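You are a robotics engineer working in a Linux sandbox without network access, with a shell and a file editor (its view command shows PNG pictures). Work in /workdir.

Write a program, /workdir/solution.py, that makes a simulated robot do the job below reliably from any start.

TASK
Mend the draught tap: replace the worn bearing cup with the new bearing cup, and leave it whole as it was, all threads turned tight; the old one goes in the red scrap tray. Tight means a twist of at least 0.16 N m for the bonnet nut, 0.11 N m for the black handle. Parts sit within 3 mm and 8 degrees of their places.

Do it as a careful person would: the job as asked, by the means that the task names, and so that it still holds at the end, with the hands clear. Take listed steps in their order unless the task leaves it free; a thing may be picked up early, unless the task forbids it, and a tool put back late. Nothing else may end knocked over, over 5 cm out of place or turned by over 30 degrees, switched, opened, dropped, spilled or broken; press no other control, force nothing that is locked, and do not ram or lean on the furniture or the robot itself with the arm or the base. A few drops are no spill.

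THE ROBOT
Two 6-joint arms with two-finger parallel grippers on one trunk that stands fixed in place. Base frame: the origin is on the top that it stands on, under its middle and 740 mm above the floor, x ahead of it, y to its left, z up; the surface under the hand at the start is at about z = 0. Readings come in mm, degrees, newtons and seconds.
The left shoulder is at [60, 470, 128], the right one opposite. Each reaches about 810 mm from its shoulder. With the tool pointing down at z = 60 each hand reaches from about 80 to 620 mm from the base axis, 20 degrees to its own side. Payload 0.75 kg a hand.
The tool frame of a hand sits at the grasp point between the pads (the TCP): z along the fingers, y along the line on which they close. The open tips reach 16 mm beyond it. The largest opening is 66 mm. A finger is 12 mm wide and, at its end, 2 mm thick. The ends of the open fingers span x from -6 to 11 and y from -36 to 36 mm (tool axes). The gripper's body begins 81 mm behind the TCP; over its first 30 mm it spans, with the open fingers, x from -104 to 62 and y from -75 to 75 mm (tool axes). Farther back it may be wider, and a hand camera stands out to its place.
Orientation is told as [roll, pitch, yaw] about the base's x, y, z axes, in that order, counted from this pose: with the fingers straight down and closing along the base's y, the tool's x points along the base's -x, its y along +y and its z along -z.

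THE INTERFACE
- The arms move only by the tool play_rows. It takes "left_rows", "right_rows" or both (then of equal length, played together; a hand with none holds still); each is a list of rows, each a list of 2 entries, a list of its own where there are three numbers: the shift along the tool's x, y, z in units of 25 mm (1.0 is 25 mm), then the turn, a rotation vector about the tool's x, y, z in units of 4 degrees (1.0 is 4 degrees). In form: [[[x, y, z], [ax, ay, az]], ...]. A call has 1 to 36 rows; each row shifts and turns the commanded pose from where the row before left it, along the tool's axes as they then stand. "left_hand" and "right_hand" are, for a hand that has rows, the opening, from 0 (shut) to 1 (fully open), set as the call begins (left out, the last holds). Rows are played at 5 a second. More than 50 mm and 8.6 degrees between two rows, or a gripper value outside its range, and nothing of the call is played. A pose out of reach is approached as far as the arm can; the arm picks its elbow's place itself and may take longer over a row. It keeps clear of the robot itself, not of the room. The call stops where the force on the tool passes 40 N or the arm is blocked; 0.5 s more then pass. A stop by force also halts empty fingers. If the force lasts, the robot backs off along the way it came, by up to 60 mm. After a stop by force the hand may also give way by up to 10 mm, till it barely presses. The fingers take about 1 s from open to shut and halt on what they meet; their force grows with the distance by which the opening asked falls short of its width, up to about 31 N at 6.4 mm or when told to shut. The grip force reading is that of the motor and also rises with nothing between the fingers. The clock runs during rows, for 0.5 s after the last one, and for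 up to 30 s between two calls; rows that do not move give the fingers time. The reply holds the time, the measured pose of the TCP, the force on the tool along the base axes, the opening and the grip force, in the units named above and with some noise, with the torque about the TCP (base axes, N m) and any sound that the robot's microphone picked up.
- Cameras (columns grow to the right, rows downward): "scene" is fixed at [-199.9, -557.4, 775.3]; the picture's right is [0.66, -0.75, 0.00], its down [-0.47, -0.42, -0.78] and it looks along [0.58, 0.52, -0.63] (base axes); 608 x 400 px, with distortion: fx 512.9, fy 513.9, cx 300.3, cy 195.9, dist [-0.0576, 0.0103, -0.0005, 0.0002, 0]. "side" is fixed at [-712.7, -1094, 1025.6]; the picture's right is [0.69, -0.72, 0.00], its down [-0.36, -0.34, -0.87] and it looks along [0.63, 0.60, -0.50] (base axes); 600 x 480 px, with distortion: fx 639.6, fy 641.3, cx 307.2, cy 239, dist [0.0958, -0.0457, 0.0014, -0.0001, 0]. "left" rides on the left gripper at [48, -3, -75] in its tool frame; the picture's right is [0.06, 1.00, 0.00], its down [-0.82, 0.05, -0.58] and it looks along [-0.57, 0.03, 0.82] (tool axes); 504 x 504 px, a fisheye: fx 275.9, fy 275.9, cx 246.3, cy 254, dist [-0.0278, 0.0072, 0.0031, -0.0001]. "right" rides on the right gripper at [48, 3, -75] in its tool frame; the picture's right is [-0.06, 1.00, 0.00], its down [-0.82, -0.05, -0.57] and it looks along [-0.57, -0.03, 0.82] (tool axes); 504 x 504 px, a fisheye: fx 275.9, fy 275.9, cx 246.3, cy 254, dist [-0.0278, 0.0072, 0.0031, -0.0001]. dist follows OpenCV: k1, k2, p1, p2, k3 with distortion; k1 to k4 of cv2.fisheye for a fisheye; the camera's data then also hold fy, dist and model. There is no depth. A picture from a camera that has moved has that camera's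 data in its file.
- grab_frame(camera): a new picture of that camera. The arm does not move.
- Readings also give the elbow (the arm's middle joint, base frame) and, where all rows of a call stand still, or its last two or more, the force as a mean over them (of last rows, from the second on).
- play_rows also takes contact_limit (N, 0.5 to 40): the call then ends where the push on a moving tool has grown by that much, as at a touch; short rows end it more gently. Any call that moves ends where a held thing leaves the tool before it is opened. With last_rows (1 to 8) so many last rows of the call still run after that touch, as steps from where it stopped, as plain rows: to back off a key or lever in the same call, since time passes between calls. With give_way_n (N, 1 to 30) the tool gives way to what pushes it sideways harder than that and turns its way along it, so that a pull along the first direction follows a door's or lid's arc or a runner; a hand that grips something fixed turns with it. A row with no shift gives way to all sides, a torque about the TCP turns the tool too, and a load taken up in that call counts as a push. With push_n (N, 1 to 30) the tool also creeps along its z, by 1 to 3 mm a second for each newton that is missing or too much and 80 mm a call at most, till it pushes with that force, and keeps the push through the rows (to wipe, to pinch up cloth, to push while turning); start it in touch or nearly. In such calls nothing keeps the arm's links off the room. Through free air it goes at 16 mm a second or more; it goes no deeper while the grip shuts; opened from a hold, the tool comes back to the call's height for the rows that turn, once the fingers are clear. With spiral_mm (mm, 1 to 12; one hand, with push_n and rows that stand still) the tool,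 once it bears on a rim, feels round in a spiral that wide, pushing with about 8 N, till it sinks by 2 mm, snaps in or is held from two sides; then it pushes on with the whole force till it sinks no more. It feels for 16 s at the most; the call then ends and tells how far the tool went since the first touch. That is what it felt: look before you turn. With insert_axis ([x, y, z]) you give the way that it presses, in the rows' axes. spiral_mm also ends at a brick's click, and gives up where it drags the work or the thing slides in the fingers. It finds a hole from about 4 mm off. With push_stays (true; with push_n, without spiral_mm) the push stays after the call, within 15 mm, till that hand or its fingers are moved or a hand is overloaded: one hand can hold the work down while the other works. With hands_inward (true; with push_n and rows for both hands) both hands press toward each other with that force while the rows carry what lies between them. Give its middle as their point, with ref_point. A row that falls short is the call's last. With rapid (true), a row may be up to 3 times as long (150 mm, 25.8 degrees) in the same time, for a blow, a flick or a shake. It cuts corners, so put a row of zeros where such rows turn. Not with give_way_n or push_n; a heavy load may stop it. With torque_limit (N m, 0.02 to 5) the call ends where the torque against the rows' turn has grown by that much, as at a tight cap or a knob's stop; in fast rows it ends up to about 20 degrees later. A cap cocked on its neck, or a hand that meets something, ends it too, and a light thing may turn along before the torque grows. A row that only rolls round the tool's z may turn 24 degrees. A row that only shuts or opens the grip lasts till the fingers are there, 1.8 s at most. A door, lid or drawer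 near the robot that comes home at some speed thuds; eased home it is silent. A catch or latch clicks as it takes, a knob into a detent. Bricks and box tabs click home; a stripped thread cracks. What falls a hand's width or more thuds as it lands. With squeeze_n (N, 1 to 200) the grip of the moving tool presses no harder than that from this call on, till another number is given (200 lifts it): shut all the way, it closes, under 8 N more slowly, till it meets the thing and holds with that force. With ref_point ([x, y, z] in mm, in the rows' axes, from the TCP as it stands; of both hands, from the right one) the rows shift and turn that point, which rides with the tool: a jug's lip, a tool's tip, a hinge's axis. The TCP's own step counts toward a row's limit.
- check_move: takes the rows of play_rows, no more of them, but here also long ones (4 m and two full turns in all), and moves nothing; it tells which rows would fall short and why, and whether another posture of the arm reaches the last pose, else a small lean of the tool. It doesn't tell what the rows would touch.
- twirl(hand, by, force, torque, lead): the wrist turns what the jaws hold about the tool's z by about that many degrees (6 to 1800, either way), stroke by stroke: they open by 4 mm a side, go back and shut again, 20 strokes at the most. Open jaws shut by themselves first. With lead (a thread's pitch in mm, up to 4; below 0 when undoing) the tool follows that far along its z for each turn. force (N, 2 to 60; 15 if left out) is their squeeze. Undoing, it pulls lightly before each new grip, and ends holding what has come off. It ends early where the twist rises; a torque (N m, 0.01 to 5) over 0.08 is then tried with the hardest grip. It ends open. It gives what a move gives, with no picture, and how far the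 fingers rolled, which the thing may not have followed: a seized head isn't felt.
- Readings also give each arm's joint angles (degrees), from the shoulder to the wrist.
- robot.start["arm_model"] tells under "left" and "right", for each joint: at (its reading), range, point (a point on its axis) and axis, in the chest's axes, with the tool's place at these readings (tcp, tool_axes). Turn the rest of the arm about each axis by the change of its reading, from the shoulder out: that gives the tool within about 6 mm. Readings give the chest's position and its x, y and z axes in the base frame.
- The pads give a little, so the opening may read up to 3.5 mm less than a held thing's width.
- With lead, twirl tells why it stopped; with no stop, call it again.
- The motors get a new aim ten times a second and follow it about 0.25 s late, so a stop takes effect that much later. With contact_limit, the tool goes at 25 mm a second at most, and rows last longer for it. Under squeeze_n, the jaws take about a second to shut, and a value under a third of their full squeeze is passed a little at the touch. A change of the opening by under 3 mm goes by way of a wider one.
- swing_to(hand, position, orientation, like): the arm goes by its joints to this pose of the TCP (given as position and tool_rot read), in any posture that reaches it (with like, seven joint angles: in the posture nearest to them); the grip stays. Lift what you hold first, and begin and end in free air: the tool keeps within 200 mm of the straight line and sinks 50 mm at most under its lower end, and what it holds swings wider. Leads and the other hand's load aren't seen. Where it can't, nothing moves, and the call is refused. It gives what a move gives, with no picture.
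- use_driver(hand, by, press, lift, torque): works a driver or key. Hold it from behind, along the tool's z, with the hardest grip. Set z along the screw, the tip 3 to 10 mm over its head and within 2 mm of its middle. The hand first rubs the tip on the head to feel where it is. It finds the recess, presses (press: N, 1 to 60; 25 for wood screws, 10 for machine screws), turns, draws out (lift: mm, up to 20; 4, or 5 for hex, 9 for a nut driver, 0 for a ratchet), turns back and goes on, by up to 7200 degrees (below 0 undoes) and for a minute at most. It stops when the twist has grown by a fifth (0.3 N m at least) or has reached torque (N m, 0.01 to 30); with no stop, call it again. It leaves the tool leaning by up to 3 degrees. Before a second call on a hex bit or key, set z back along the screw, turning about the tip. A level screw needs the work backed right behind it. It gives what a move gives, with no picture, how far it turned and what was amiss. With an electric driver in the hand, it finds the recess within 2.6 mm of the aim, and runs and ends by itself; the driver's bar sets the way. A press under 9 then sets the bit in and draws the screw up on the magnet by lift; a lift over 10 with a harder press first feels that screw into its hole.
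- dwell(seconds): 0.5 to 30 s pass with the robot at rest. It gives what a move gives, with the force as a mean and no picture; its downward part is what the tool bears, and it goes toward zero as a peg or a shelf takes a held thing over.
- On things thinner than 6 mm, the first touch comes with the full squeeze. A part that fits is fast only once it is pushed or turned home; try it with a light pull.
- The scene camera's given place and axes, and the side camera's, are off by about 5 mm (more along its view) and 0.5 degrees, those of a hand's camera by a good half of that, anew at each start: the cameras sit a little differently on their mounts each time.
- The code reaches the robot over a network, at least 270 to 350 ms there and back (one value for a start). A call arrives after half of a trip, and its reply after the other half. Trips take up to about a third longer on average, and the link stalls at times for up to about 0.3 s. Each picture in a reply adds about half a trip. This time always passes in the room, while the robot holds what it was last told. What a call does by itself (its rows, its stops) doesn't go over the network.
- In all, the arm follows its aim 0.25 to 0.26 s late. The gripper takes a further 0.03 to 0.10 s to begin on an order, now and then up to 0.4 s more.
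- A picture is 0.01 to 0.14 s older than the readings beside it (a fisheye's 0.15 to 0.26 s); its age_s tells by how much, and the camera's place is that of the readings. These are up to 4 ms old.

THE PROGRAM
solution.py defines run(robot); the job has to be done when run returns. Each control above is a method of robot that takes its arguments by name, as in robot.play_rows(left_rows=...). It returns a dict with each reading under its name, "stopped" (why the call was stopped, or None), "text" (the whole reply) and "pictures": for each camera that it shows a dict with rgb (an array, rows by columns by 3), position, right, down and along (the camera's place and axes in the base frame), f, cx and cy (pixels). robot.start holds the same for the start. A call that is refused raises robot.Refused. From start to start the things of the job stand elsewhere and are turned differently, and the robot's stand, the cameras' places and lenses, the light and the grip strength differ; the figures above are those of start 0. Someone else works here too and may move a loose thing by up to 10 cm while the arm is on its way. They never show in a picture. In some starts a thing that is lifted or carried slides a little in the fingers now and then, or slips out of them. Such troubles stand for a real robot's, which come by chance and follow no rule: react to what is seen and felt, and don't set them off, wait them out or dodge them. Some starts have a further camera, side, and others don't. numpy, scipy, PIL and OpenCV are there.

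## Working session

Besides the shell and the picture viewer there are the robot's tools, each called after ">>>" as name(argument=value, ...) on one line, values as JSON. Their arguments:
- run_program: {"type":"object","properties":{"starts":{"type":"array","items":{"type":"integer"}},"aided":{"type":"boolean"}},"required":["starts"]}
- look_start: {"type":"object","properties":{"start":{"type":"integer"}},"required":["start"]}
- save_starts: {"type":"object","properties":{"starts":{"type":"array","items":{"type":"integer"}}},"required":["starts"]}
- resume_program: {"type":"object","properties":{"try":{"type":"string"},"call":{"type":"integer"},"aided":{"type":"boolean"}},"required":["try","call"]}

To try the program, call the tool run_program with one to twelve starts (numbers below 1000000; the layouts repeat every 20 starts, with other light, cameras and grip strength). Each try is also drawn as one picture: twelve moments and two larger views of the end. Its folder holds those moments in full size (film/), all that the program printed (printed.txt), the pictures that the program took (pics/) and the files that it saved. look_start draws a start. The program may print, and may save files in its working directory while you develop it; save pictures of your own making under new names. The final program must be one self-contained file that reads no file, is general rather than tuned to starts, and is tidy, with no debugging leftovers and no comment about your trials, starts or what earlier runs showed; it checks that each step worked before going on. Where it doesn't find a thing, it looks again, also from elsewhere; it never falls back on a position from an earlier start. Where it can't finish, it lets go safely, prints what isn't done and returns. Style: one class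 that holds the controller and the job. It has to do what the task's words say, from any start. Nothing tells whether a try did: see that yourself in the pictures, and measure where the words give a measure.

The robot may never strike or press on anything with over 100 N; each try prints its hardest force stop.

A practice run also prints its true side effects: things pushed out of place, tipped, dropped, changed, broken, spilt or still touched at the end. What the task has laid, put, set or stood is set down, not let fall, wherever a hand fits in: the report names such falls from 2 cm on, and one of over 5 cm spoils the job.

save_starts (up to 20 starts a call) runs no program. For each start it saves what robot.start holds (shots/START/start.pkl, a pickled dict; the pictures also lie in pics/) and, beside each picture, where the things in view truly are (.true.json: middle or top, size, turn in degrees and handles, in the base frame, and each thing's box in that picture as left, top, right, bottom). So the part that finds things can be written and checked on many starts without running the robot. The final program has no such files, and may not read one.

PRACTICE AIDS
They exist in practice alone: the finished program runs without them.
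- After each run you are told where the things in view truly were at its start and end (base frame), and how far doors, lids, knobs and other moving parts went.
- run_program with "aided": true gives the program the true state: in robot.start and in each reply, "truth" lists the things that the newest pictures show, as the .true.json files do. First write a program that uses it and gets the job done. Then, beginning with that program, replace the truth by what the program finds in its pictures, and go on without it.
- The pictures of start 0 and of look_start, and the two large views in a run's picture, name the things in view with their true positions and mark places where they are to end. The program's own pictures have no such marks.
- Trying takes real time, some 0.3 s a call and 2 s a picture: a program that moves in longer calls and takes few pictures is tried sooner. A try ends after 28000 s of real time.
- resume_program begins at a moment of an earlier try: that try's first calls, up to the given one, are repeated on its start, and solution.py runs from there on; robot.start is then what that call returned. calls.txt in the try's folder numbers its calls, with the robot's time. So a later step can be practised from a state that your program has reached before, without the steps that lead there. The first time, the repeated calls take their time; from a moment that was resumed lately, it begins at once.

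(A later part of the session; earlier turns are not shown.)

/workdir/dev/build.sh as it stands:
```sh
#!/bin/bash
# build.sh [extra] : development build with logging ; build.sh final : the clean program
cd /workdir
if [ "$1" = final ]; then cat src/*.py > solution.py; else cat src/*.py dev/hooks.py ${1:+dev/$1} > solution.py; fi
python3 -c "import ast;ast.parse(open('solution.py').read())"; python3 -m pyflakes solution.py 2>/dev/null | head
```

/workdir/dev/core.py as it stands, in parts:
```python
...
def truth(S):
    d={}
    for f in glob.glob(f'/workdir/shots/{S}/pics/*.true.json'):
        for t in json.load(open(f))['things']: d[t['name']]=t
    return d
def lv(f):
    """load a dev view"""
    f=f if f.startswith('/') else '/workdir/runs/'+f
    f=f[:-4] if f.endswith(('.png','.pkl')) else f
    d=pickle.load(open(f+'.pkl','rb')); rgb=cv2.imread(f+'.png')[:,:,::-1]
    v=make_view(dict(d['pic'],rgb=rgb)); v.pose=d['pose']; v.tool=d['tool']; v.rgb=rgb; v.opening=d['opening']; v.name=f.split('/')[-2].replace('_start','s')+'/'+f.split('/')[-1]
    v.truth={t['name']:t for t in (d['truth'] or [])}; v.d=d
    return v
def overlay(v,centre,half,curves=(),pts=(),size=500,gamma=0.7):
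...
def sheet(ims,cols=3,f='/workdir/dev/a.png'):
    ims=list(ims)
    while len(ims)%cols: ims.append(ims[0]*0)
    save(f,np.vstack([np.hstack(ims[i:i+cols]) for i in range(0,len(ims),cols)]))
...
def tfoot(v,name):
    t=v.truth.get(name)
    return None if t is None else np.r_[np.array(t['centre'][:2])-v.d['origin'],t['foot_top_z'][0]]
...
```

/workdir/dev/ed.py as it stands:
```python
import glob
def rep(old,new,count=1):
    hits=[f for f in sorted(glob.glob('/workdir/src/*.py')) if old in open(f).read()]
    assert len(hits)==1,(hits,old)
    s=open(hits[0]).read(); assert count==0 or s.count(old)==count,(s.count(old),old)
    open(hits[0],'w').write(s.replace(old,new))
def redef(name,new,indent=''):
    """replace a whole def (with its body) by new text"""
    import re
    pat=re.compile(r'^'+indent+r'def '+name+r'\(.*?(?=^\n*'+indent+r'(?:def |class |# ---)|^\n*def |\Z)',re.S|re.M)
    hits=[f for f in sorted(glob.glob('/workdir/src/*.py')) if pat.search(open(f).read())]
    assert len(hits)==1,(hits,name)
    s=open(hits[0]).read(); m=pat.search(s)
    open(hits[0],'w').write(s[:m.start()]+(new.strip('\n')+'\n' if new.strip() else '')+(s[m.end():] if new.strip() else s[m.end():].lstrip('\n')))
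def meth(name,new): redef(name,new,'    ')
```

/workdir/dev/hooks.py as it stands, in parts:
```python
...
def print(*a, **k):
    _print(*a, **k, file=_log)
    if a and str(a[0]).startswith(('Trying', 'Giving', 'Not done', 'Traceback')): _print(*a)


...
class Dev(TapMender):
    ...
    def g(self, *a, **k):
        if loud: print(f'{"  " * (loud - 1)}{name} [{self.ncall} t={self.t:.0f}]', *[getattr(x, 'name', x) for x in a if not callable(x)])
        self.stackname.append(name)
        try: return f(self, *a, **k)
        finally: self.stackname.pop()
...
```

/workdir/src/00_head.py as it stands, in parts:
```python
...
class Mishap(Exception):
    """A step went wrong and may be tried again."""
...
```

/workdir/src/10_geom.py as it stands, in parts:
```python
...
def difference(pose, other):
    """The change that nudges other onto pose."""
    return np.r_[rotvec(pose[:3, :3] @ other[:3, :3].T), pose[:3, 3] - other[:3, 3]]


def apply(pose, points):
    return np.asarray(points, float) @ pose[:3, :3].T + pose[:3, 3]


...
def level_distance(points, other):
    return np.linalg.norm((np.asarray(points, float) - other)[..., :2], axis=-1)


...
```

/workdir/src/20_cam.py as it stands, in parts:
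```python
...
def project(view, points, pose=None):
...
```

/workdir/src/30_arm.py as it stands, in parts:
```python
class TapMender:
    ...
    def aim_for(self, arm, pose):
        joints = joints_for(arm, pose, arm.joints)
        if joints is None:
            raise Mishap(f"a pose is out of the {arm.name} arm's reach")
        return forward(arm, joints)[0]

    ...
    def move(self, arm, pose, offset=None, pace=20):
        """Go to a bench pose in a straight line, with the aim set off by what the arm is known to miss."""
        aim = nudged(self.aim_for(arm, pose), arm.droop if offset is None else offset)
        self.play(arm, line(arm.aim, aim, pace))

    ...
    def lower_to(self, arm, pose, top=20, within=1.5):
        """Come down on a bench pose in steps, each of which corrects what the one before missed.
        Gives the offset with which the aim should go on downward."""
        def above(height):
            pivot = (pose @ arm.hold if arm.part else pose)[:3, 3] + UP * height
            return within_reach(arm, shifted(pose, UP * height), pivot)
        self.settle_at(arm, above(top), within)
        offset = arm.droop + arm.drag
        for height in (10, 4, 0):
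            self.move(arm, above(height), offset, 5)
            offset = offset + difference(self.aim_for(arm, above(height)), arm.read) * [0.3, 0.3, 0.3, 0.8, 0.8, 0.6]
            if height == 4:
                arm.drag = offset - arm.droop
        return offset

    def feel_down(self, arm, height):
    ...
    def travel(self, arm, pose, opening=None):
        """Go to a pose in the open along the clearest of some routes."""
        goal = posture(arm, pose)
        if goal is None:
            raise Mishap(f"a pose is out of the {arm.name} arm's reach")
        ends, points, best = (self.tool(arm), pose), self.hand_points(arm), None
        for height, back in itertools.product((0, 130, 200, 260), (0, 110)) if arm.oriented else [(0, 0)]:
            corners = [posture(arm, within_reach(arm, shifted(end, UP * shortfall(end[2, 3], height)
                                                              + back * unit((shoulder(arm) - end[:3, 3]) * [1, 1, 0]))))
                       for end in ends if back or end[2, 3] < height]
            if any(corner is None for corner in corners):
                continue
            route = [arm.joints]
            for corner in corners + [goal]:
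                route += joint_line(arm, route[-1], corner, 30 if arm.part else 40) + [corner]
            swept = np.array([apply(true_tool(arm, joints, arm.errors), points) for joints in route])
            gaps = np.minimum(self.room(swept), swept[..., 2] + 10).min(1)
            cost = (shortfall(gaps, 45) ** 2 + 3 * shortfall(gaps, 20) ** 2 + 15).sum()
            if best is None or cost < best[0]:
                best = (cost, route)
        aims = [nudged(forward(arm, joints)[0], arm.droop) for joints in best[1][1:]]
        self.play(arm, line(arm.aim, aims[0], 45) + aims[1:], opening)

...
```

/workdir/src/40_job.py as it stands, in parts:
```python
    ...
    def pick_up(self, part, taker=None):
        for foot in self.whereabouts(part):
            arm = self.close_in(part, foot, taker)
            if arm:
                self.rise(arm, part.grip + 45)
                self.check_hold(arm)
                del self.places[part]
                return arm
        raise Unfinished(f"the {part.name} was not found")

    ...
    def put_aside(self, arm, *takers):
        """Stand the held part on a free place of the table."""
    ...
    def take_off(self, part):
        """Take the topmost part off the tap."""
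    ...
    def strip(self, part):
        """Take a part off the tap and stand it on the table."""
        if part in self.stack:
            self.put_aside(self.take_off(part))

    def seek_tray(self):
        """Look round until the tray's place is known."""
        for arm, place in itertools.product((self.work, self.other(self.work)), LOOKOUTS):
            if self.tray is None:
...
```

```bash
cd /workdir; sed 's/  */ /g; s/\[ /[/g; s/ q .*//; s/ op [0-9.]*//; s/ rot \[[^]]*\]//' runs/025_start13/trace.txt | sed -n '48,200p'; tail -3 runs/025_start13/trace.txt
```

```text
62 set_down/lower_to l n=2 tool [-109.4 102.8 59.1] aim-read [-1.6 2. -5.8] F [0.1, -0.1, 1.8]
63 set_down/lower_to l n=2 tool [-110.1 104.1 53. ] aim-read [-1.2 2. -5.9] F [0.0, -0.9, 1.6]
64 set_down/feel_down l n=1 tool [-110. 103.8 49.7] aim-read [-1.3 2.3 -5.1] F [0.5, -0.7, 1.9]
65 set_down/feel_down l n=1 tool [-110.6 105.2 47.3] aim-read [-0.7 0.9 -5.2] F [0.2, -0.6, 0.9]
66 set_down/feel_down l n=1 tool [-110.5 104.6 44.7] aim-read [-0.7 1.5 -5.1] F [-0.5, -0.2, 1.6]
67 set_down/feel_down l n=1 tool [-110.3 104.2 43.8] aim-read [-0.9 1.9 -6.7] F [-0.7, 1.4, 6.3]
68 set_down/feel_down l n=1 tool [-109.5 103.3 43.5] aim-read [-1.7 2.9 -8.9] F [0.3, 0.9, 10.3]
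69 set_down/feel_down l n=1 tool [-110.1 104.1 43.4] aim-read [-1.1 2.1 -4.8] F [0.5, 0.2, 4.2]
70 put_aside/set_down l n=1 tool [-110.6 104.1 42.7] aim-read [-0.6 2. -4.1] F [0.0, 1.5, 1.1]
71 set_down/rise l n=8 tool [-109.7 103.8 119.2] aim-read [0.1 -2.6 7.1] F [-0.5, -0.3, -2.6]
73 reach_round/travel l n=16 tool [-3.4 -0.6 189.9] aim-read [3.2 -0. -3.9] F [-2.7, 4.6, -1.7]
75 lower_to/settle_at l n=17 tool [0.2 -2.4 155.5] aim-read [-0.4 -0.2 8. ] F [-2.3, 3.2, -2.5]
76 lower_to/settle_at l n=16 tool [-0.1 -2.9 165.1] aim-read [-0.4 0.7 5.4] F [-1.2, 1.6, -0.9]
77 lower_to/settle_at l n=16 tool [-0.4 -1.9 160. ] aim-read [-0. 0.6 7.9] F [1.0, -2.8, -0.3]
78 reach_round/lower_to l n=3 tool [-1.2 -0.9 143.8] aim-read [-0. 1.8 11.3] F [5.1, -10.0, 0.7]
79 reach_round/lower_to l n=1 tool [-1.1 -1. 143.5] aim-read [0.8 1. 10.8] F [5.7, -9.3, 1.6]
80 reach_round/lower_to l n=1 tool [-0. -2.6 143.3] aim-read [0.6 1.9 8.8] F [4.3, -8.7, 1.6]
81 strip/take_off l n=1 tool [-0.2 -2.1 142.8] aim-read [0.8 1.4 9.3] F [3.8, -6.7, 0.4]
82 take_off/rise l n=6 tool [-0.8 -1.1 191.6] aim-read [-0.3 -0.7 1.5] F [-4.5, 8.3, -3.7]
83 put_aside/travel l n=33 tool [-143. 43.3 93.6] aim-read [-0.9 -0.7 -6.8] F [0.2, -0.5, 0.8]
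85 lower_to/settle_at l n=17 tool [-143.4 44.3 51.9] aim-read [0.5 -0.2 1. ] F [0.1, 0.1, -0.8]
86 set_down/lower_to l n=4 tool [-143. 41.1 42.6] aim-read [1.1 2.8 -4.9] F [-0.5, 0.2, 2.0]
87 set_down/lower_to l n=3 tool [-142.3 41.7 32.2] aim-read [0.5 4. -5. ] F [0.5, -0.1, 1.3]
88 set_down/lower_to l n=2 tool [-142.8 43.8 26.7] aim-read [0.6 3.3 -5.3] F [-0.1, -0.9, 1.5]
89 set_down/feel_down l n=1 tool [-142.7 43.9 24.8] aim-read [0.5 3.2 -6. ] F [-0.4, 0.1, 1.4]
90 set_down/feel_down l n=1 tool [-142.5 43.5 21.9] aim-read [0.3 3.6 -5.6] F [0.2, -0.6, 1.5]
91 set_down/feel_down l n=1 tool [-142.3 42.9 18.8] aim-read [0.2 4.2 -5. ] F [-0.7, -1.1, 0.4]
92 set_down/feel_down l n=1 tool [-142.3 43. 18.4] aim-read [0.2 4.1 -7.1] F [-0.4, -1.3, 5.8]
93 set_down/feel_down l n=1 tool [-142. 42.9 18.2] aim-read [-0.1 4.2 -9.4] F [-0.5, -0.2, 9.6]
94 set_down/feel_down l n=1 tool [-142. 42.9 18.2] aim-read [-0.1 4.2 -5.4] F [-0.3, -1.0, 3.8]
95 put_aside/set_down l n=1 tool [-142. 42.9 18.2] aim-read [-0.1 4.2 -5.4] F [-0.2, 0.7, 0.9]
96 set_down/rise l n=7 tool [-141.8 42.5 84.3] aim-read [0.1 -3.6 9.9] F [0.7, -0.2, -2.9]
98 travel l n=19 tool [-65.5 421.3 299.1] aim-read [-1.7 1.6 0.9] F [2.8, -2.6, 3.7]
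99 reach_round/travel l n=19 tool [1. 0.5 187.9] aim-read [-0.6 -0.7 -1.8] F [-1.4, 3.3, -0.7]
101 lower_to/settle_at l n=18 tool [0.9 0.2 135.5] aim-read [-0.5 -0.4 2.5] F [2.1, -0.5, -0.3]
102 reach_round/lower_to l n=3 tool [0.2 1.3 117.3] aim-read [-0.4 2.2 7.5] F [4.0, -7.9, 1.3]
103 reach_round/lower_to l n=1 tool [0.2 1.3 117.3] aim-read [-0.6 1.2 7.4] F [2.9, -5.5, 0.2]
104 reach_round/lower_to l n=1 tool [1.5 0.8 115.1] aim-read [-2. 0.6 7.8] F [4.9, -7.6, 1.2]
105 rise l n=5 tool [1.2 0.4 175.5] aim-read [-0.1 -1.8 -1.2] F [-4.7, 8.9, -2.4]
106 reach_round/travel l n=2 tool [0.8 1.2 189.4] aim-read [-1.2 -1.6 -1.9] F [-4.4, 8.9, -3.2]
108 lower_to/settle_at l n=17 tool [-0.1 -2.7 159.5] aim-read [-0.4 0.3 5.5] F [0.4, 0.0, -1.3]
109 lower_to/settle_at l n=16 tool [-0.4 -2.4 162.9] aim-read [-0. 0.7 5.1] F [-2.7, 4.8, -3.2]
110 reach_round/lower_to l n=2 tool [-0.6 -1.9 151.7] aim-read [0.5 2.4 9.1] F [5.5, -9.1, 1.9]
111 reach_round/lower_to l n=2 tool [-0.2 -2.1 146.8] aim-read [0.6 2.6 8.5] F [6.0, -9.6, 2.3]
112 reach_round/lower_to l n=1 tool [-0.4 -1.8 141.6] aim-read [1. 2.4 9.5] F [5.5, -10.1, 2.0]
113 rise l n=3 tool [-0.1 -2.6 178. ] aim-read [-0.9 -0.3 -1.5] F [-4.8, 8.6, -3.2]
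114 reach_round/travel l n=2 tool [-1.1 -0.8 191.6] aim-read [1.1 1.6 -1.6] F [-4.9, 7.5, -2.9]
116 lower_to/settle_at l n=17 tool [-0.4 -2.1 159.8] aim-read [0.4 0.8 7.7] F [2.9, -4.4, 1.4]
117 reach_round/lower_to l n=1 tool [-0.2 -2.3 154.8] aim-read [1.2 2.9 9. ] F [6.2, -9.6, 1.7]
118 reach_round/lower_to l n=2 tool [-0.1 -2.3 147.7] aim-read [1.3 3.2 8.6] F [6.3, -9.7, 1.9]
119 reach_round/lower_to l n=1 tool [-0. -2.3 144.2] aim-read [1.2 3.5 7.4] F [5.8, -9.0, 2.6]
120 l n=1 tool [-0.1 -2. 144.3] aim-read [1.3 3.2 10.3] F [4.6, -8.0, 0.4]
121 l n=1 tool [-0.6 -0.7 146.4] aim-read [1.8 1.9 11.2] F [0.1, 0.2, -1.8]
122 l n=1 tool [-0.7 -0.8 151. ] aim-read [1.9 2. 9.6] F [-0.6, 1.1, -3.0]
123 l n=1 tool [-1.2 -0.1 151.9] aim-read [2.4 1.3 11.7] F [-0.8, 0.6, -2.1]
124 l n=1 tool [-1.1 0.4 155.4] aim-read [2.3 0.8 11.2] F [-0.5, 0.6, -3.4]
125 l n=1 tool [-0.9 0.4 158.7] aim-read [2. 0.8 10.9] F [-1.4, 0.1, -2.3]
126 l n=1 tool [-0.8 -0.1 165.1] aim-read [1.9 1.3 7.5] F [-2.4, 3.6, -3.2]
127 l n=1 tool [-0.8 -0.3 171.2] aim-read [1.9 1.5 4.4] F [-3.0, 4.9, -2.5]
128 l n=1 tool [-0.1 -1.2 171.1] aim-read [1.3 2.4 1.5] F [3.1, -5.4, 2.5]
129 l n=1 tool [0.2 -1.1 167.9] aim-read [1. 2.3 1.7] F [3.3, -6.3, 2.4]
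130 l n=1 tool [0.2 -1. 163.1] aim-read [1. 2.2 3.5] F [4.8, -6.5, 1.9]
131 l n=1 tool [0.2 -0.9 157.3] aim-read [1. 2.1 6.3] F [4.3, -8.4, 3.0]
132 l n=1 tool [0.6 -1.3 155.8] aim-read [0.6 2.5 4.8] F [4.9, -8.1, 2.1]
133 l n=1 tool [0.3 -1. 149.7] aim-read [0.9 2.2 7.9] F [5.3, -10.0, 1.8]
134 l n=1 tool [0.4 -1. 146.8] aim-read [0.8 2.2 7.8] F [6.1, -9.1, 2.2]
135 l n=1 tool [0.7 -1.4 145.6] aim-read [0.5 2.5 6. ] F [4.9, -7.7, 2.1]
136 l n=1 tool [0.5 -0.7 145.6] aim-read [0.7 1.8 9. ] F [4.2, -6.3, 0.8]
137 l n=1 tool [-0.1 0.1 149. ] aim-read [1.3 1.1 8.6] F [-2.1, 1.8, -2.5]
138 l n=1 tool [0.2 -0.2 154.3] aim-read [1. 1.4 6.3] F [-1.8, 2.9, -2.8]
139 l n=1 tool [-0.5 0.6 156.1] aim-read [1.7 0.6 7.5] F [-1.8, 1.4, -2.1]
140 l n=1 tool [-0.2 0.2 160.5] aim-read [1.3 1. 6.1] F [-2.1, 4.6, -2.1]
141 l n=1 tool [-0.5 1.1 161.3] aim-read [1.6 0.1 8.3] F [-1.5, 1.2, -3.1]
142 l n=1 tool [-0.4 0.6 168.7] aim-read [1.5 0.6 3.9] F [-2.7, 5.5, -2.4]
143 l n=1 tool [-0.3 0.6 175.2] aim-read [1.5 0.6 0.4] F [-4.3, 6.7, -3.5]
144 rise l n=1 tool [-0.2 0.5 178.2] aim-read [-0.6 -1.3 3.3] F [-3.4, 5.8, -2.9]
142  l n=1 tool [ -0.4   0.6 168.7] aim-read [1.5 0.6 3.9] rot [-0.5 -0.5 -0.2] op 48.3 F [-2.7, 5.5, -2.4] q [ 57.8  40.1  40.5  -1.3  99.6 -30. ]
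143  l n=1 tool [ -0.3   0.6 175.2] aim-read [1.5 0.6 0.4] rot [-0.3 -0.4 -0.2] op 48.3 F [-4.3, 6.7, -3.5] q [ 57.8  40.2  38.9  -1.2 100.8 -30. ]
144 rise l n=1 tool [ -0.2   0.5 178.2] aim-read [-0.6 -1.3  3.3] rot [-0.5 -0.2 -0. ] op 48.3 F [-3.4, 5.8, -2.9] q [ 57.8  40.2  38.3  -1.2 101.2 -29.9]
```

```bash
cd /workdir; grep -n -B6 -A6 'left the fingers' runs/023_start12/log.txt | cut -c1-330; sed -n '353,360p' runs/023_start12/calls.txt; ls runs/023_start12 | grep 'v3[456].*png'; grep -h 'held' runs/02[1-4]*/log.txt | python3 -c "
import sys,re
import numpy as np
for l in sys.stdin:
    m=re.findall(r'\[(.*?)\]',l)
    if len(m)>=2 and 'exp' in l:
        e,f=[np.array(x.split(),float) for x in m[:2]]
        if np.linalg.norm(e-f)>3: print(l.strip()[:200])
"
```

```text
118-  pick_up [347 t=732] brass collar
119-  close_in [347 t=732] brass collar [-199.6 -173.7   -0.1] None
120-    find brass collar near [-199.6 -173.7   -0.1] -> [-199.1 -173.4   -0. ] true [-198. -172.    0.]
121-    lower n=5 [-197.4 -172.4   18.5] miss [-0.3 -0.1  0.1  1.  -1.  -1.3] droop [-5.5 -1.2  4.5] drag [ 0.4 -2.6 -2.2] lean 0.0
122-    find brass collar near [-199.1 -173.4   -0. ] -> [-199.3 -173.5    0.3] true [-198. -172.    0.]
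123-    grip brass collar open 19.4 force 32.8 hold [ 1.5 -0.  18.4] crept [-0.2 -0.9 -0.8]
124:Trying again: the brass collar left the fingers.
125-recover [357 t=756] brass collar
126-refit [359 t=759] brass collar
127-    fit lever [-0.3  0.5 -0. ] sup 0.74 [245.0, -30.0, 111.0] 0 -90.0
128-    fit lever [0.2 0.2 0. ] sup 0.79 [245.0, -30.0, 111.0] 0 -90.0
129-    fit lever [-1.  -0.9  0.2] sup 0.62 [245.0, -30.0, 111.0] 0 -90.0
130-  pick_up [367 t=773] brass collar
353 750.0 s play_rows
354 751.2 s play_rows
355 751.6 s grab_frame
356 753.7 s play_rows
357 755.6 s play_rows
358 757.0 s play_rows
359 758.7 s play_rows
360 764.4 s play_rows
v342_r_find_lever.png
v344_r_find_lever.png
v346_r_find_lever.png
v349_r_close_in.png
v355_r_close_in.png
v362_r_find_lever.png
v364_r_find_lever.png
v366_r_find_lever.png
v369_r_close_in.png
held black handle sup 0.79 exp [-0.5  0.  49.2] fit [ 2.4 -0.4 52. ] tilt 3.0 true [-0.  -0.4 52. ] tilt 1
held bonnet nut sup 0.73 exp [-0.   0.  26.3] fit [ 0.8 -0.3 22.9] tilt 1.3 true [-0.8 -0.3 23.7] tilt 2
held bonnet nut sup 0.74 exp [ 0.9  0.  25.7] fit [ 1.5  0.4 18.3] tilt 0.4 true [ 0.7 -0.7 20.5] tilt 2
held bonnet nut sup 0.94 exp [ 0.9 -0.  24.1] fit [ 0.9  0.1 28.6] tilt 1.4 true [ 0.7  0.7 29.6] tilt 2
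held black handle sup 0.86 exp [-0.2  0.  49.7] fit [-0.2 -0.3 53.7] tilt 0.4 true [-1.4 -0.6 54.1] tilt 1
held black handle sup 0.91 exp [ 1.3  0.  50.3] fit [ 0.5 -0.2 53.9] tilt -0.0 true [ 0.4 -0.9 54.1] tilt 1
held bonnet nut sup 0.86 exp [ 0.4  0.  27.4] fit [-0.   0.1 21.3] tilt 0.1 true [-0.8  1.  23. ] tilt 1
held bonnet nut sup 0.86 exp [ 1.2 -0.  22.3] fit [ 2.1  0.1 26.2] tilt 1.4 true [ 1.  -0.6 27.7] tilt 0
held black handle sup 0.85 exp [ 0.3 -0.  48.1] fit [ 0.3  0.1 52.8] tilt -0.2 true [ 0.5 -0.3 52.7] tilt 1
held bonnet nut sup 0.85 exp [ 0.4  0.  27.5] fit [ 1.7  0.2 22.4] tilt 0.7 true [ 0.9  0.9 24.2] tilt 1
held black handle sup 0.90 exp [-1.4  0.  51.3] fit [ 1.3  0.2 55.3] tilt -0.5 true [ 1.4 -0.  55.4] tilt 2
held brass collar sup 0.83 exp [ 1.2 -0.  17.1] fit [ 3.7 -0.2 14.9] tilt 1.0 true [ 2.5  1.5 16.3] tilt 1
held bonnet nut sup 0.77 exp [ 1.2  0.  25.1] fit [-0.7 -0.4 21.4] tilt -0.1 true [-0.7 -0.8 22.6] tilt 0
held bonnet nut sup 0.85 exp [-0.   0.  25.9] fit [-0.8  0.2 21.2] tilt 0.8 true [-1.7  0.6 22.6] tilt 1
held friction washer sup 0.92 exp [ 1.3  0.  15.5] fit [ 2.3  0.1 11.4] tilt -0.7 true [ 1.8  0.4 14.3] tilt 5
```

```bash
cd /workdir/dev; cat > r1.py <<'E'
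from core import *
ims=[]
for f in ['023_start12/v355_r_close_in','023_start12/v369_r_close_in']+[g[len('/workdir/runs/'):] for g in sorted(glob.glob('/workdir/runs/023_start12/v37[0-9]*.png'))[:2]]:
    v=lv(f); t=tfoot(v,'brass collar'); print(f,t,apply(np.linalg.inv(v.tool),t),v.truth['brass collar'])
    ims.append(overlay(v,project(v,t+[0,0,6]),70))
sheet(ims,2)
E
python3 r1.py
```

```text
023_start12/v355_r_close_in [-198. -172.    0.] [ 0.31 -1.18 19.51] {'name': 'brass collar', 'centre': [47.0, -202.0, 6.0], 'size': [20.0, 20.0, 12.0], 'yaw': -150.0, 'tilt': 0, 'foot_top_z': [0.0, 12.0]}
023_start12/v369_r_close_in [-219. -125.    0.] [-3.81 54.77 93.44] {'name': 'brass collar', 'centre': [26.0, -155.0, 6.0], 'size': [20.0, 20.0, 12.0], 'yaw': -165.0, 'tilt': 180, 'foot_top_z': [0.0, 12.0]}
023_start12/v372_r_close_in.png [-219. -125.    0.] [ 8.98  1.01 92.06] {'name': 'brass collar', 'centre': [26.0, -155.0, 6.0], 'size': [20.0, 20.0, 12.0], 'yaw': -165.0, 'tilt': 180, 'foot_top_z': [0.0, 12.0]}
023_start12/v377_r_close_in.png [-219. -125.    0.] [ 1.54  1.51 18.77] {'name': 'brass collar', 'centre': [26.0, -155.0, 6.0], 'size': [20.0, 20.0, 12.0], 'yaw': -165.0, 'tilt': 180, 'foot_top_z': [0.0, 12.0]}
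```

View /workdir/dev/a.png

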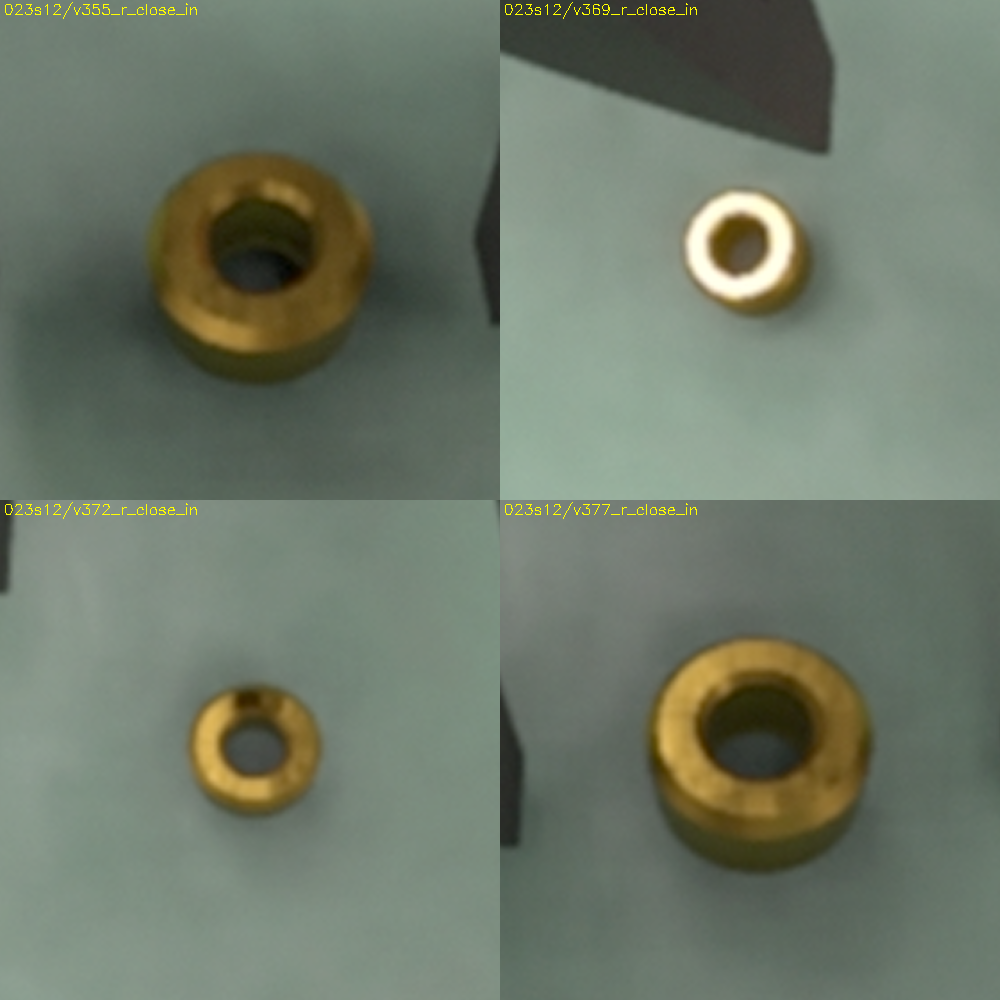

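```bash
cd /workdir/dev; cat > r1.py <<'E'
from core import *
v=lv('023_start12/v355_r_close_in'); print(apply(np.linalg.inv(v.tool),[-219,-125,0]), v.tool)
E
python3 r1.py; ls ../runs/023_start12/film ../runs/023_start12/pics | head -30; grep -h 'true' ../runs/02[1-4]*/log.txt | grep 'held' | grep -v handle | sed 's/  */ /g; s/\[ /[/g' | awk '{print $3,$0}' | python3 -c "
import sys,re,collections
import numpy as np
D=collections.defaultdict(list)
for l in sys.stdin:
    m=re.findall(r'\[(.*?)\]',l)
    e,f,t=[np.array(x.split(),float) for x in m[:3]]
    D[re.search('held (.*) sup',l).group(1)].append(np.r_[e[0],f[0],t[0],e[2],f[2],t[2]])
np.set_printoptions(precision=1,suppress=True)
for k,v in D.items():
    v=np.array(v); print(k,len(v),'mean',v.mean(0),'min',v.min(0),'max',v.max(0))
"
```

```text
[-4.89 50.03 19.81] [[  -0.87   -0.5    -0.01 -198.22]
 [  -0.5     0.87    0.   -170.9 ]
 [   0.      0.01   -1.     19.51]
 [   0.      0.      0.      1.  ]]
../runs/023_start12/film:
00_0s.png
01_40s.png
02_75s.png
03_117s.png
04_171s.png
05_248s.png
06_314s.png
07_451s.png
08_620s.png
09_813s.png
10_902s.png
11_1022s.png

../runs/023_start12/pics:
000_left.json
000_left.png
000_right.json
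000_right.png
000_scene.json
000_scene.png
000_side.json
000_side.png
004_left.json
004_left.png
006_left.json
006_left.png
009_left.json
009_left.png
013_right.json
brass collar 28 mean [ 1.8  2.4  1.7 18.3 18.1 18.4] min [ 0.4  0.7 -0.  16.6 14.9 16.2] max [ 3.4  4.1  3.8 21.6 20.9 20.9]
bonnet nut 31 mean [-0.   0.5 -0.3 23.4 22.2 23.5] min [-2.  -1.  -3.3 18.5 18.2 19.7] max [ 2.   2.1  1.6 27.5 28.6 29.6]
friction washer 31 mean [ 2.4  3.2  2.1 16.6 16.  17.1] min [ 0.6  1.4  0.1 13.9 11.4 14.3] max [ 4.7  4.9  4.8 20.5 20.1 21.1]
worn bearing cup 17 mean [ 2.1  2.3  2.2 26.7 27.3 27.1] min [ 0.9  1.2  0.5 23.4 24.1 23.8] max [ 3.1  3.2  4.9 30.4 32.3 32.3]
new bearing cup 36 mean [ 2.   2.   1.5 25.5 25.5 25.3] min [ 0.5  0.4 -0.4 20.1 21.8 21. ] max [ 4.6  4.6  4.  27.6 28.1 28.9]
```

```bash
cd /workdir/dev; python3 - <<'E'
from ed import *
rep("""        for height in (10, 4, 0):
            self.move(arm, above(height), offset, 5)
            offset = offset + difference(self.aim_for(arm, above(height)), arm.read) * [0.3, 0.3, 0.3, 0.8, 0.8, 0.6]
            if height == 4:
                arm.drag = offset - arm.droop
        return offset
""","""        for height in (10, 4) + (0,) * 7:
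            self.move(arm, above(height), offset, 5)
            miss = difference(self.aim_for(arm, above(height)), arm.read)
            offset = offset + miss * [0.3, 0.3, 0.3, 0.8, 0.8, 0.6]
            if height == 4:
                arm.drag = offset - arm.droop
            if height == 0 and (arm.part or (abs(miss[5]) < 1.8 and level_distance(miss[3:], 0) < 1.8)):
                return offset
        raise Mishap(f"the {arm.name} hand does not come to its place")
""")
rep("""        for height, back in itertools.product((0, 130, 200, 260), (0, 110)) if arm.oriented else [(0, 0)]:
""","""        heights = np.array([0, 100, 180]) + arm.hold[2, 3] if arm.part else (0, 130, 200, 260)
        for height, back in itertools.product(heights, (0, 110)) if arm.oriented else [(0, 0)]:
""")
rep("""            self.put_aside(self.take_off(part))

""","""            self.put_aside(self.take_off(part))
        elif part not in self.places:
            self.put_aside(self.pick_up(part))

""")
rep("                del self.places[part]\n","                self.places.pop(part)\n")
E
./build.sh
```

```text
(no output)
```

>>> run_program(starts=[27,28,29,30,34,36,37,38,39,20], aided=true)

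```text
start 27: the program ran to its end; ended at 58 s after 15 calls; force stops 0; side effects: none; picture: runs/026_start27/film.png
truly, at the start (base frame, mm): new bearing cup middle [235.0, -132.0, 9.0], turned -117.0 degrees; brass collar middle [345.0, 70.0, 130.0], turned -90.0 degrees; bonnet nut middle [345.0, 70.0, 109.0], turned -90.0 degrees; black handle middle [345.0, 70.0, 174.0], turned -90.0 degrees; tap scrap top [335.0, -89.0, 4.0], turned 80.0 degrees; red scrap tray middle [335.0, -89.0, 14.0], turned 80.0 degrees; peg board middle [345.0, 320.0, 16.0], turned -90.0 degrees; leaflet middle [608.0, -234.0, 133.0], turned -80.0 degrees
truly, at the end (base frame, mm): new bearing cup middle [235.0, -132.0, 9.0], turned -117.0 degrees; brass collar middle [345.0, 70.0, 130.0], turned -90.0 degrees; bonnet nut middle [345.0, 70.0, 109.0], turned -90.0 degrees; black handle middle [345.0, 70.0, 174.0], turned -90.0 degrees; tap scrap top [335.0, -89.0, 4.0], turned 80.0 degrees; peg board middle [345.0, 320.0, 16.0], turned -90.0 degrees; leaflet middle [608.0, -234.0, 133.0], turned -80.0 degrees
Traceback (most recent call last):
  File "solution.py", line 1602, in run
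    try: s.mend()
         ~~~~~~^^
  File "solution.py", line 1428, in mend
    self.orient(arm)
    ~~~~~~~~~~~^^^^^
  File "solution.py", line 1588, in g
    try: return f(self, *a, **k)
                ~^^^^^^^^^^^^^^^
  File "solution.py", line 994, in orient
    raise Unfinished(f"the {arm.name} hand's camera did not find the tap")
<run_path>.Unfinished: the left hand's camera did not find the tap

Giving up: the left hand's camera did not find the tap.
Not done: strip the black handle, strip the brass collar, strip the bonnet nut, strip the friction washer, scrap the worn bearing cup, refit the new bearing cup, refit the friction washer, refit the bonnet nut, refit the brass collar, refit the black handle, straighten the black handle

start 28: the program ran to its end; ended at 50 s after 15 calls; force stops 0; side effects: none; picture: runs/026_start28/film.png
truly, at the start (base frame, mm): new bearing cup middle [414.0, -35.0, 9.0], turned 34.0 degrees; brass collar middle [345.0, 70.0, 130.0], turned -90.0 degrees; bonnet nut middle [345.0, 70.0, 109.0], turned -90.0 degrees; black handle middle [345.0, 70.0, 174.0], turned -90.0 degrees; tap scrap top [355.0, -220.0, 4.0], turned -90.0 degrees; red scrap tray middle [355.0, -220.0, 14.0], turned -90.0 degrees; peg board middle [345.0, 320.0, 16.0], turned -90.0 degrees; leaflet middle [559.0, -90.0, 133.0], turned -91.0 degrees
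truly, at the end (base frame, mm): new bearing cup middle [414.0, -35.0, 9.0], turned 34.0 degrees; brass collar middle [345.0, 70.0, 130.0], turned -90.0 degrees; bonnet nut middle [345.0, 70.0, 109.0], turned -90.0 degrees; black handle middle [345.0, 70.0, 174.0], turned -90.0 degrees; tap scrap top [355.0, -220.0, 4.0], turned -90.0 degrees; peg board middle [345.0, 320.0, 16.0], turned -90.0 degrees; red scrap tray middle [355.0, -220.0, 14.0], turned -90.0 degrees
Traceback (most recent call last):
  File "solution.py", line 1602, in run
    try: s.mend()
         ~~~~~~^^
  File "solution.py", line 1428, in mend
    self.orient(arm)
    ~~~~~~~~~~~^^^^^
  File "solution.py", line 1588, in g
    try: return f(self, *a, **k)
                ~^^^^^^^^^^^^^^^
  File "solution.py", line 994, in orient
    raise Unfinished(f"the {arm.name} hand's camera did not find the tap")
<run_path>.Unfinished: the left hand's camera did not find the tap

Giving up: the left hand's camera did not find the tap.
Not done: strip the black handle, strip the brass collar, strip the bonnet nut, strip the friction washer, scrap the worn bearing cup, refit the new bearing cup, refit the friction washer, refit the bonnet nut, refit the brass collar, refit the black handle, straighten the black handle

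start 29: the program ran to its end; ended at 961 s after 454 calls; force stops 0; side effects: none; picture: runs/026_start29/film.png
truly, at the start (base frame, mm): new bearing cup middle [196.0, -228.0, 9.0], turned -1.0 degrees; brass collar middle [245.0, -30.0, 130.0], turned -90.0 degrees; bonnet nut middle [245.0, -30.0, 109.0], turned -90.0 degrees; black handle middle [245.0, -30.0, 174.0], turned -90.0 degrees; tap scrap top [255.0, -320.0, 4.0], turned -90.0 degrees; red scrap tray middle [255.0, -320.0, 14.0], turned -90.0 degrees; leaflet middle [507.0, -341.0, 133.0], turned -101.0 degrees; peg board middle [245.0, 220.0, 16.0], turned -90.0 degrees
truly, at the end (base frame, mm): new bearing cup middle [245.0, -30.0, 103.0], turned -34.0 degrees; brass collar middle [245.0, -30.0, 131.0], turned -105.0 degrees; bonnet nut middle [245.0, -30.0, 109.0], turned 11.0 degrees; black handle middle [245.0, -30.0, 174.0], turned -34.0 degrees; worn bearing cup middle [256.0, -314.0, 13.0], turned -133.0 degrees; tap scrap top [255.0, -320.0, 4.0], turned -90.0 degrees; red scrap tray middle [255.0, -320.0, 14.0], turned -90.0 degrees; leaflet middle [507.0, -341.0, 133.0], turned -101.0 degrees; peg board middle [245.0, 220.0, 16.0], turned -90.0 degrees

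start 30: the program ran to its end; ended at 1203 s after 576 calls; force stops 0; side effects: none; picture: runs/026_start30/film.png
truly, at the start (base frame, mm): new bearing cup middle [245.0, -148.0, 9.0], turned 34.0 degrees; brass collar middle [345.0, 70.0, 130.0], turned -90.0 degrees; bonnet nut middle [345.0, 70.0, 109.0], turned -90.0 degrees; black handle middle [345.0, 70.0, 174.0], turned -90.0 degrees; tap scrap top [355.0, -220.0, 4.0], turned -90.0 degrees; red scrap tray middle [355.0, -220.0, 14.0], turned -90.0 degrees; peg board middle [345.0, 320.0, 16.0], turned -90.0 degrees; leaflet middle [623.0, -92.0, 133.0], turned -92.0 degrees
truly, at the end (base frame, mm): new bearing cup middle [345.0, 70.0, 103.0], turned 41.0 degrees; brass collar middle [345.0, 70.0, 130.0], turned -88.0 degrees; bonnet nut middle [345.0, 70.0, 109.0], turned 124.0 degrees; black handle middle [345.0, 70.0, 174.0], turned -94.0 degrees; worn bearing cup middle [355.0, -212.0, 13.0], turned -135.0 degrees; tap scrap top [355.0, -220.0, 4.0], turned -90.0 degrees; peg board middle [345.0, 320.0, 16.0], turned -90.0 degrees; red scrap tray middle [355.0, -220.0, 14.0], turned -90.0 degrees
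Trying again: the bonnet nut left the fingers.

start 34: the program ran to its end; ended at 1018 s after 486 calls; force stops 0; side effects: none; picture: runs/026_start34/film.png
truly, at the start (base frame, mm): new bearing cup middle [348.0, 161.0, 9.0], turned 24.0 degrees; brass collar middle [345.0, 70.0, 130.0], turned -90.0 degrees; bonnet nut middle [345.0, 70.0, 109.0], turned -90.0 degrees; black handle middle [345.0, 70.0, 174.0], turned -90.0 degrees; tap scrap top [231.0, -100.0, 4.0], turned -123.0 degrees; red scrap tray middle [231.0, -100.0, 14.0], turned -123.0 degrees; peg board middle [345.0, 320.0, 16.0], turned -90.0 degrees; leaflet middle [595.0, -99.0, 133.0], turned -92.0 degrees
truly, at the end (base frame, mm): new bearing cup middle [345.0, 70.0, 103.0], turned -68.0 degrees; brass collar middle [345.0, 70.0, 130.0], turned -108.0 degrees; bonnet nut middle [345.0, 70.0, 109.0], turned -46.0 degrees; black handle middle [345.0, 70.0, 174.0], turned -86.0 degrees; worn bearing cup middle [229.0, -105.0, 13.0], turned -75.0 degrees; tap scrap top [231.0, -101.0, 4.0], turned -123.0 degrees; peg board middle [345.0, 320.0, 16.0], turned -90.0 degrees; red scrap tray middle [231.0, -101.0, 14.0], turned -123.0 degrees
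Trying again: the left hand does not come to its place.

start 36: the program ran to its end; ended at 1029 s after 467 calls; force stops 0; side effects: none; picture: runs/026_start36/film.png
truly, at the start (base frame, mm): new bearing cup middle [479.0, 39.0, 9.0], turned 70.0 degrees; brass collar middle [345.0, 70.0, 130.0], turned -90.0 degrees; bonnet nut middle [345.0, 70.0, 109.0], turned -90.0 degrees; black handle middle [345.0, 70.0, 174.0], turned -90.0 degrees; tap scrap top [419.0, -44.0, 4.0], turned 7.0 degrees; peg board middle [345.0, 320.0, 16.0], turned -90.0 degrees; red scrap tray middle [419.0, -44.0, 14.0], turned 7.0 degrees
truly, at the end (base frame, mm): new bearing cup middle [345.0, 70.0, 103.0], turned 34.0 degrees; brass collar middle [345.0, 70.0, 130.0], turned -91.0 degrees; bonnet nut middle [345.0, 70.0, 109.0], turned -43.0 degrees; black handle middle [345.0, 70.0, 174.0], turned -93.0 degrees; worn bearing cup middle [425.0, -44.0, 13.0], turned -53.0 degrees; tap scrap top [420.0, -45.0, 4.0], turned 7.0 degrees; peg board middle [345.0, 320.0, 16.0], turned -90.0 degrees

start 37: the program ran to its end; ended at 1092 s after 500 calls; force stops 0; side effects: none; picture: runs/026_start37/film.png
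truly, at the start (base frame, mm): new bearing cup middle [285.0, -84.0, 9.0], turned 88.0 degrees; brass collar middle [345.0, 70.0, 130.0], turned -90.0 degrees; bonnet nut middle [345.0, 70.0, 109.0], turned -90.0 degrees; black handle middle [345.0, 70.0, 174.0], turned -90.0 degrees; tap scrap top [407.0, -76.0, 4.0], turned 29.0 degrees; red scrap tray middle [407.0, -76.0, 14.0], turned 29.0 degrees; peg board middle [345.0, 320.0, 16.0], turned -90.0 degrees; leaflet middle [635.0, -124.0, 133.0], turned -99.0 degrees
truly, at the end (base frame, mm): new bearing cup middle [345.0, 70.0, 103.0], turned 27.0 degrees; brass collar middle [345.0, 70.0, 130.0], turned -89.0 degrees; bonnet nut middle [345.0, 70.0, 109.0], turned -41.0 degrees; black handle middle [345.0, 70.0, 174.0], turned -93.0 degrees; worn bearing cup middle [408.0, -77.0, 13.0], turned -56.0 degrees; tap scrap top [407.0, -76.0, 4.0], turned 29.0 degrees; peg board middle [345.0, 320.0, 16.0], turned -90.0 degrees

start 38: the program ran to its end; ended at 1129 s after 511 calls; force stops 2, the hardest at 45 N; side effects: none; picture: runs/026_start38/film.png
truly, at the start (base frame, mm): new bearing cup middle [459.0, 117.0, 9.0], turned 64.0 degrees; brass collar middle [345.0, 70.0, 130.0], turned -90.0 degrees; bonnet nut middle [345.0, 70.0, 109.0], turned -90.0 degrees; black handle middle [345.0, 70.0, 174.0], turned -90.0 degrees; tap scrap top [212.0, -127.0, 4.0], turned -87.0 degrees; red scrap tray middle [212.0, -127.0, 14.0], turned -87.0 degrees; leaflet middle [478.0, -273.0, 133.0], turned -84.0 degrees; peg board middle [345.0, 320.0, 16.0], turned -90.0 degrees
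truly, at the end (base frame, mm): new bearing cup middle [345.0, 70.0, 103.0], turned -34.0 degrees; brass collar middle [345.0, 70.0, 130.0], turned -91.0 degrees; bonnet nut middle [345.0, 70.0, 109.0], turned -40.0 degrees; black handle middle [345.0, 70.0, 174.0], turned -75.0 degrees; worn bearing cup middle [210.0, -129.0, 13.0], turned -74.0 degrees; tap scrap top [212.0, -126.0, 4.0], turned -87.0 degrees; peg board middle [345.0, 320.0, 16.0], turned -90.0 degrees; leaflet middle [478.0, -273.0, 133.0], turned -84.0 degrees; red scrap tray middle [212.0, -126.0, 14.0], turned -87.0 degrees
Trying again: the left arm was stopped: stopped in row 6 (left hand): the force on the tool passed its limit at 45 N (the readings are from after the stop); the commanded pose is now the measured one.
Trying again: the left arm was stopped: stopped in row 4 (left hand): the force on the tool passed its limit at 43 N (the readings are from after the stop); the commanded pose is now the measured one.
Trying again: the black handle left the fingers.

start 39: the program ran to its end; ended at 1076 s after 512 calls; force stops 0; side effects: none; picture: runs/026_start39/film.png
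truly, at the start (base frame, mm): new bearing cup middle [410.0, -90.0, 9.0], turned 45.0 degrees; brass collar middle [345.0, 70.0, 130.0], turned -90.0 degrees; bonnet nut middle [345.0, 70.0, 109.0], turned -90.0 degrees; black handle middle [345.0, 70.0, 174.0], turned -90.0 degrees; tap scrap top [277.0, -96.0, 4.0], turned 51.0 degrees; red scrap tray middle [277.0, -96.0, 14.0], turned 51.0 degrees; peg board middle [345.0, 320.0, 16.0], turned -90.0 degrees; leaflet middle [625.0, -90.0, 133.0], turned -92.0 degrees
truly, at the end (base frame, mm): new bearing cup middle [345.0, 70.0, 103.0], turned 71.0 degrees; brass collar middle [345.0, 70.0, 130.0], turned -88.0 degrees; bonnet nut middle [345.0, 70.0, 109.0], turned -42.0 degrees; black handle middle [345.0, 70.0, 174.0], turned -86.0 degrees; worn bearing cup middle [277.0, -102.0, 13.0], turned -74.0 degrees; tap scrap top [277.0, -96.0, 4.0], turned 51.0 degrees; peg board middle [345.0, 320.0, 16.0], turned -90.0 degrees

start 20: the program ran to its end; ended at 1250 s after 560 calls; force stops 0; side effects: none; picture: runs/026_start20/film.png
truly, at the start (base frame, mm): new bearing cup middle [401.0, -24.0, 9.0], turned 54.0 degrees; brass collar middle [345.0, 70.0, 130.0], turned -90.0 degrees; bonnet nut middle [345.0, 70.0, 109.0], turned -90.0 degrees; black handle middle [345.0, 70.0, 174.0], turned -90.0 degrees; tap scrap top [208.0, -101.0, 4.0], turned 129.0 degrees; red scrap tray middle [208.0, -101.0, 14.0], turned 129.0 degrees; peg board middle [345.0, 320.0, 16.0], turned -90.0 degrees; leaflet middle [595.0, -271.0, 133.0], turned -100.0 degrees
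truly, at the end (base frame, mm): new bearing cup middle [345.0, 70.0, 103.0], turned 78.0 degrees; brass collar middle [345.0, 70.0, 130.0], turned -89.0 degrees; bonnet nut middle [345.0, 70.0, 109.0], turned 157.0 degrees; black handle middle [345.0, 70.0, 174.0], turned -87.0 degrees; worn bearing cup middle [210.0, -107.0, 13.0], turned -76.0 degrees; tap scrap top [208.0, -101.0, 4.0], turned 129.0 degrees; peg board middle [345.0, 320.0, 16.0], turned -90.0 degrees; leaflet middle [595.0, -271.0, 133.0], turned -100.0 degrees
Trying again: the bonnet nut left the fingers.
```

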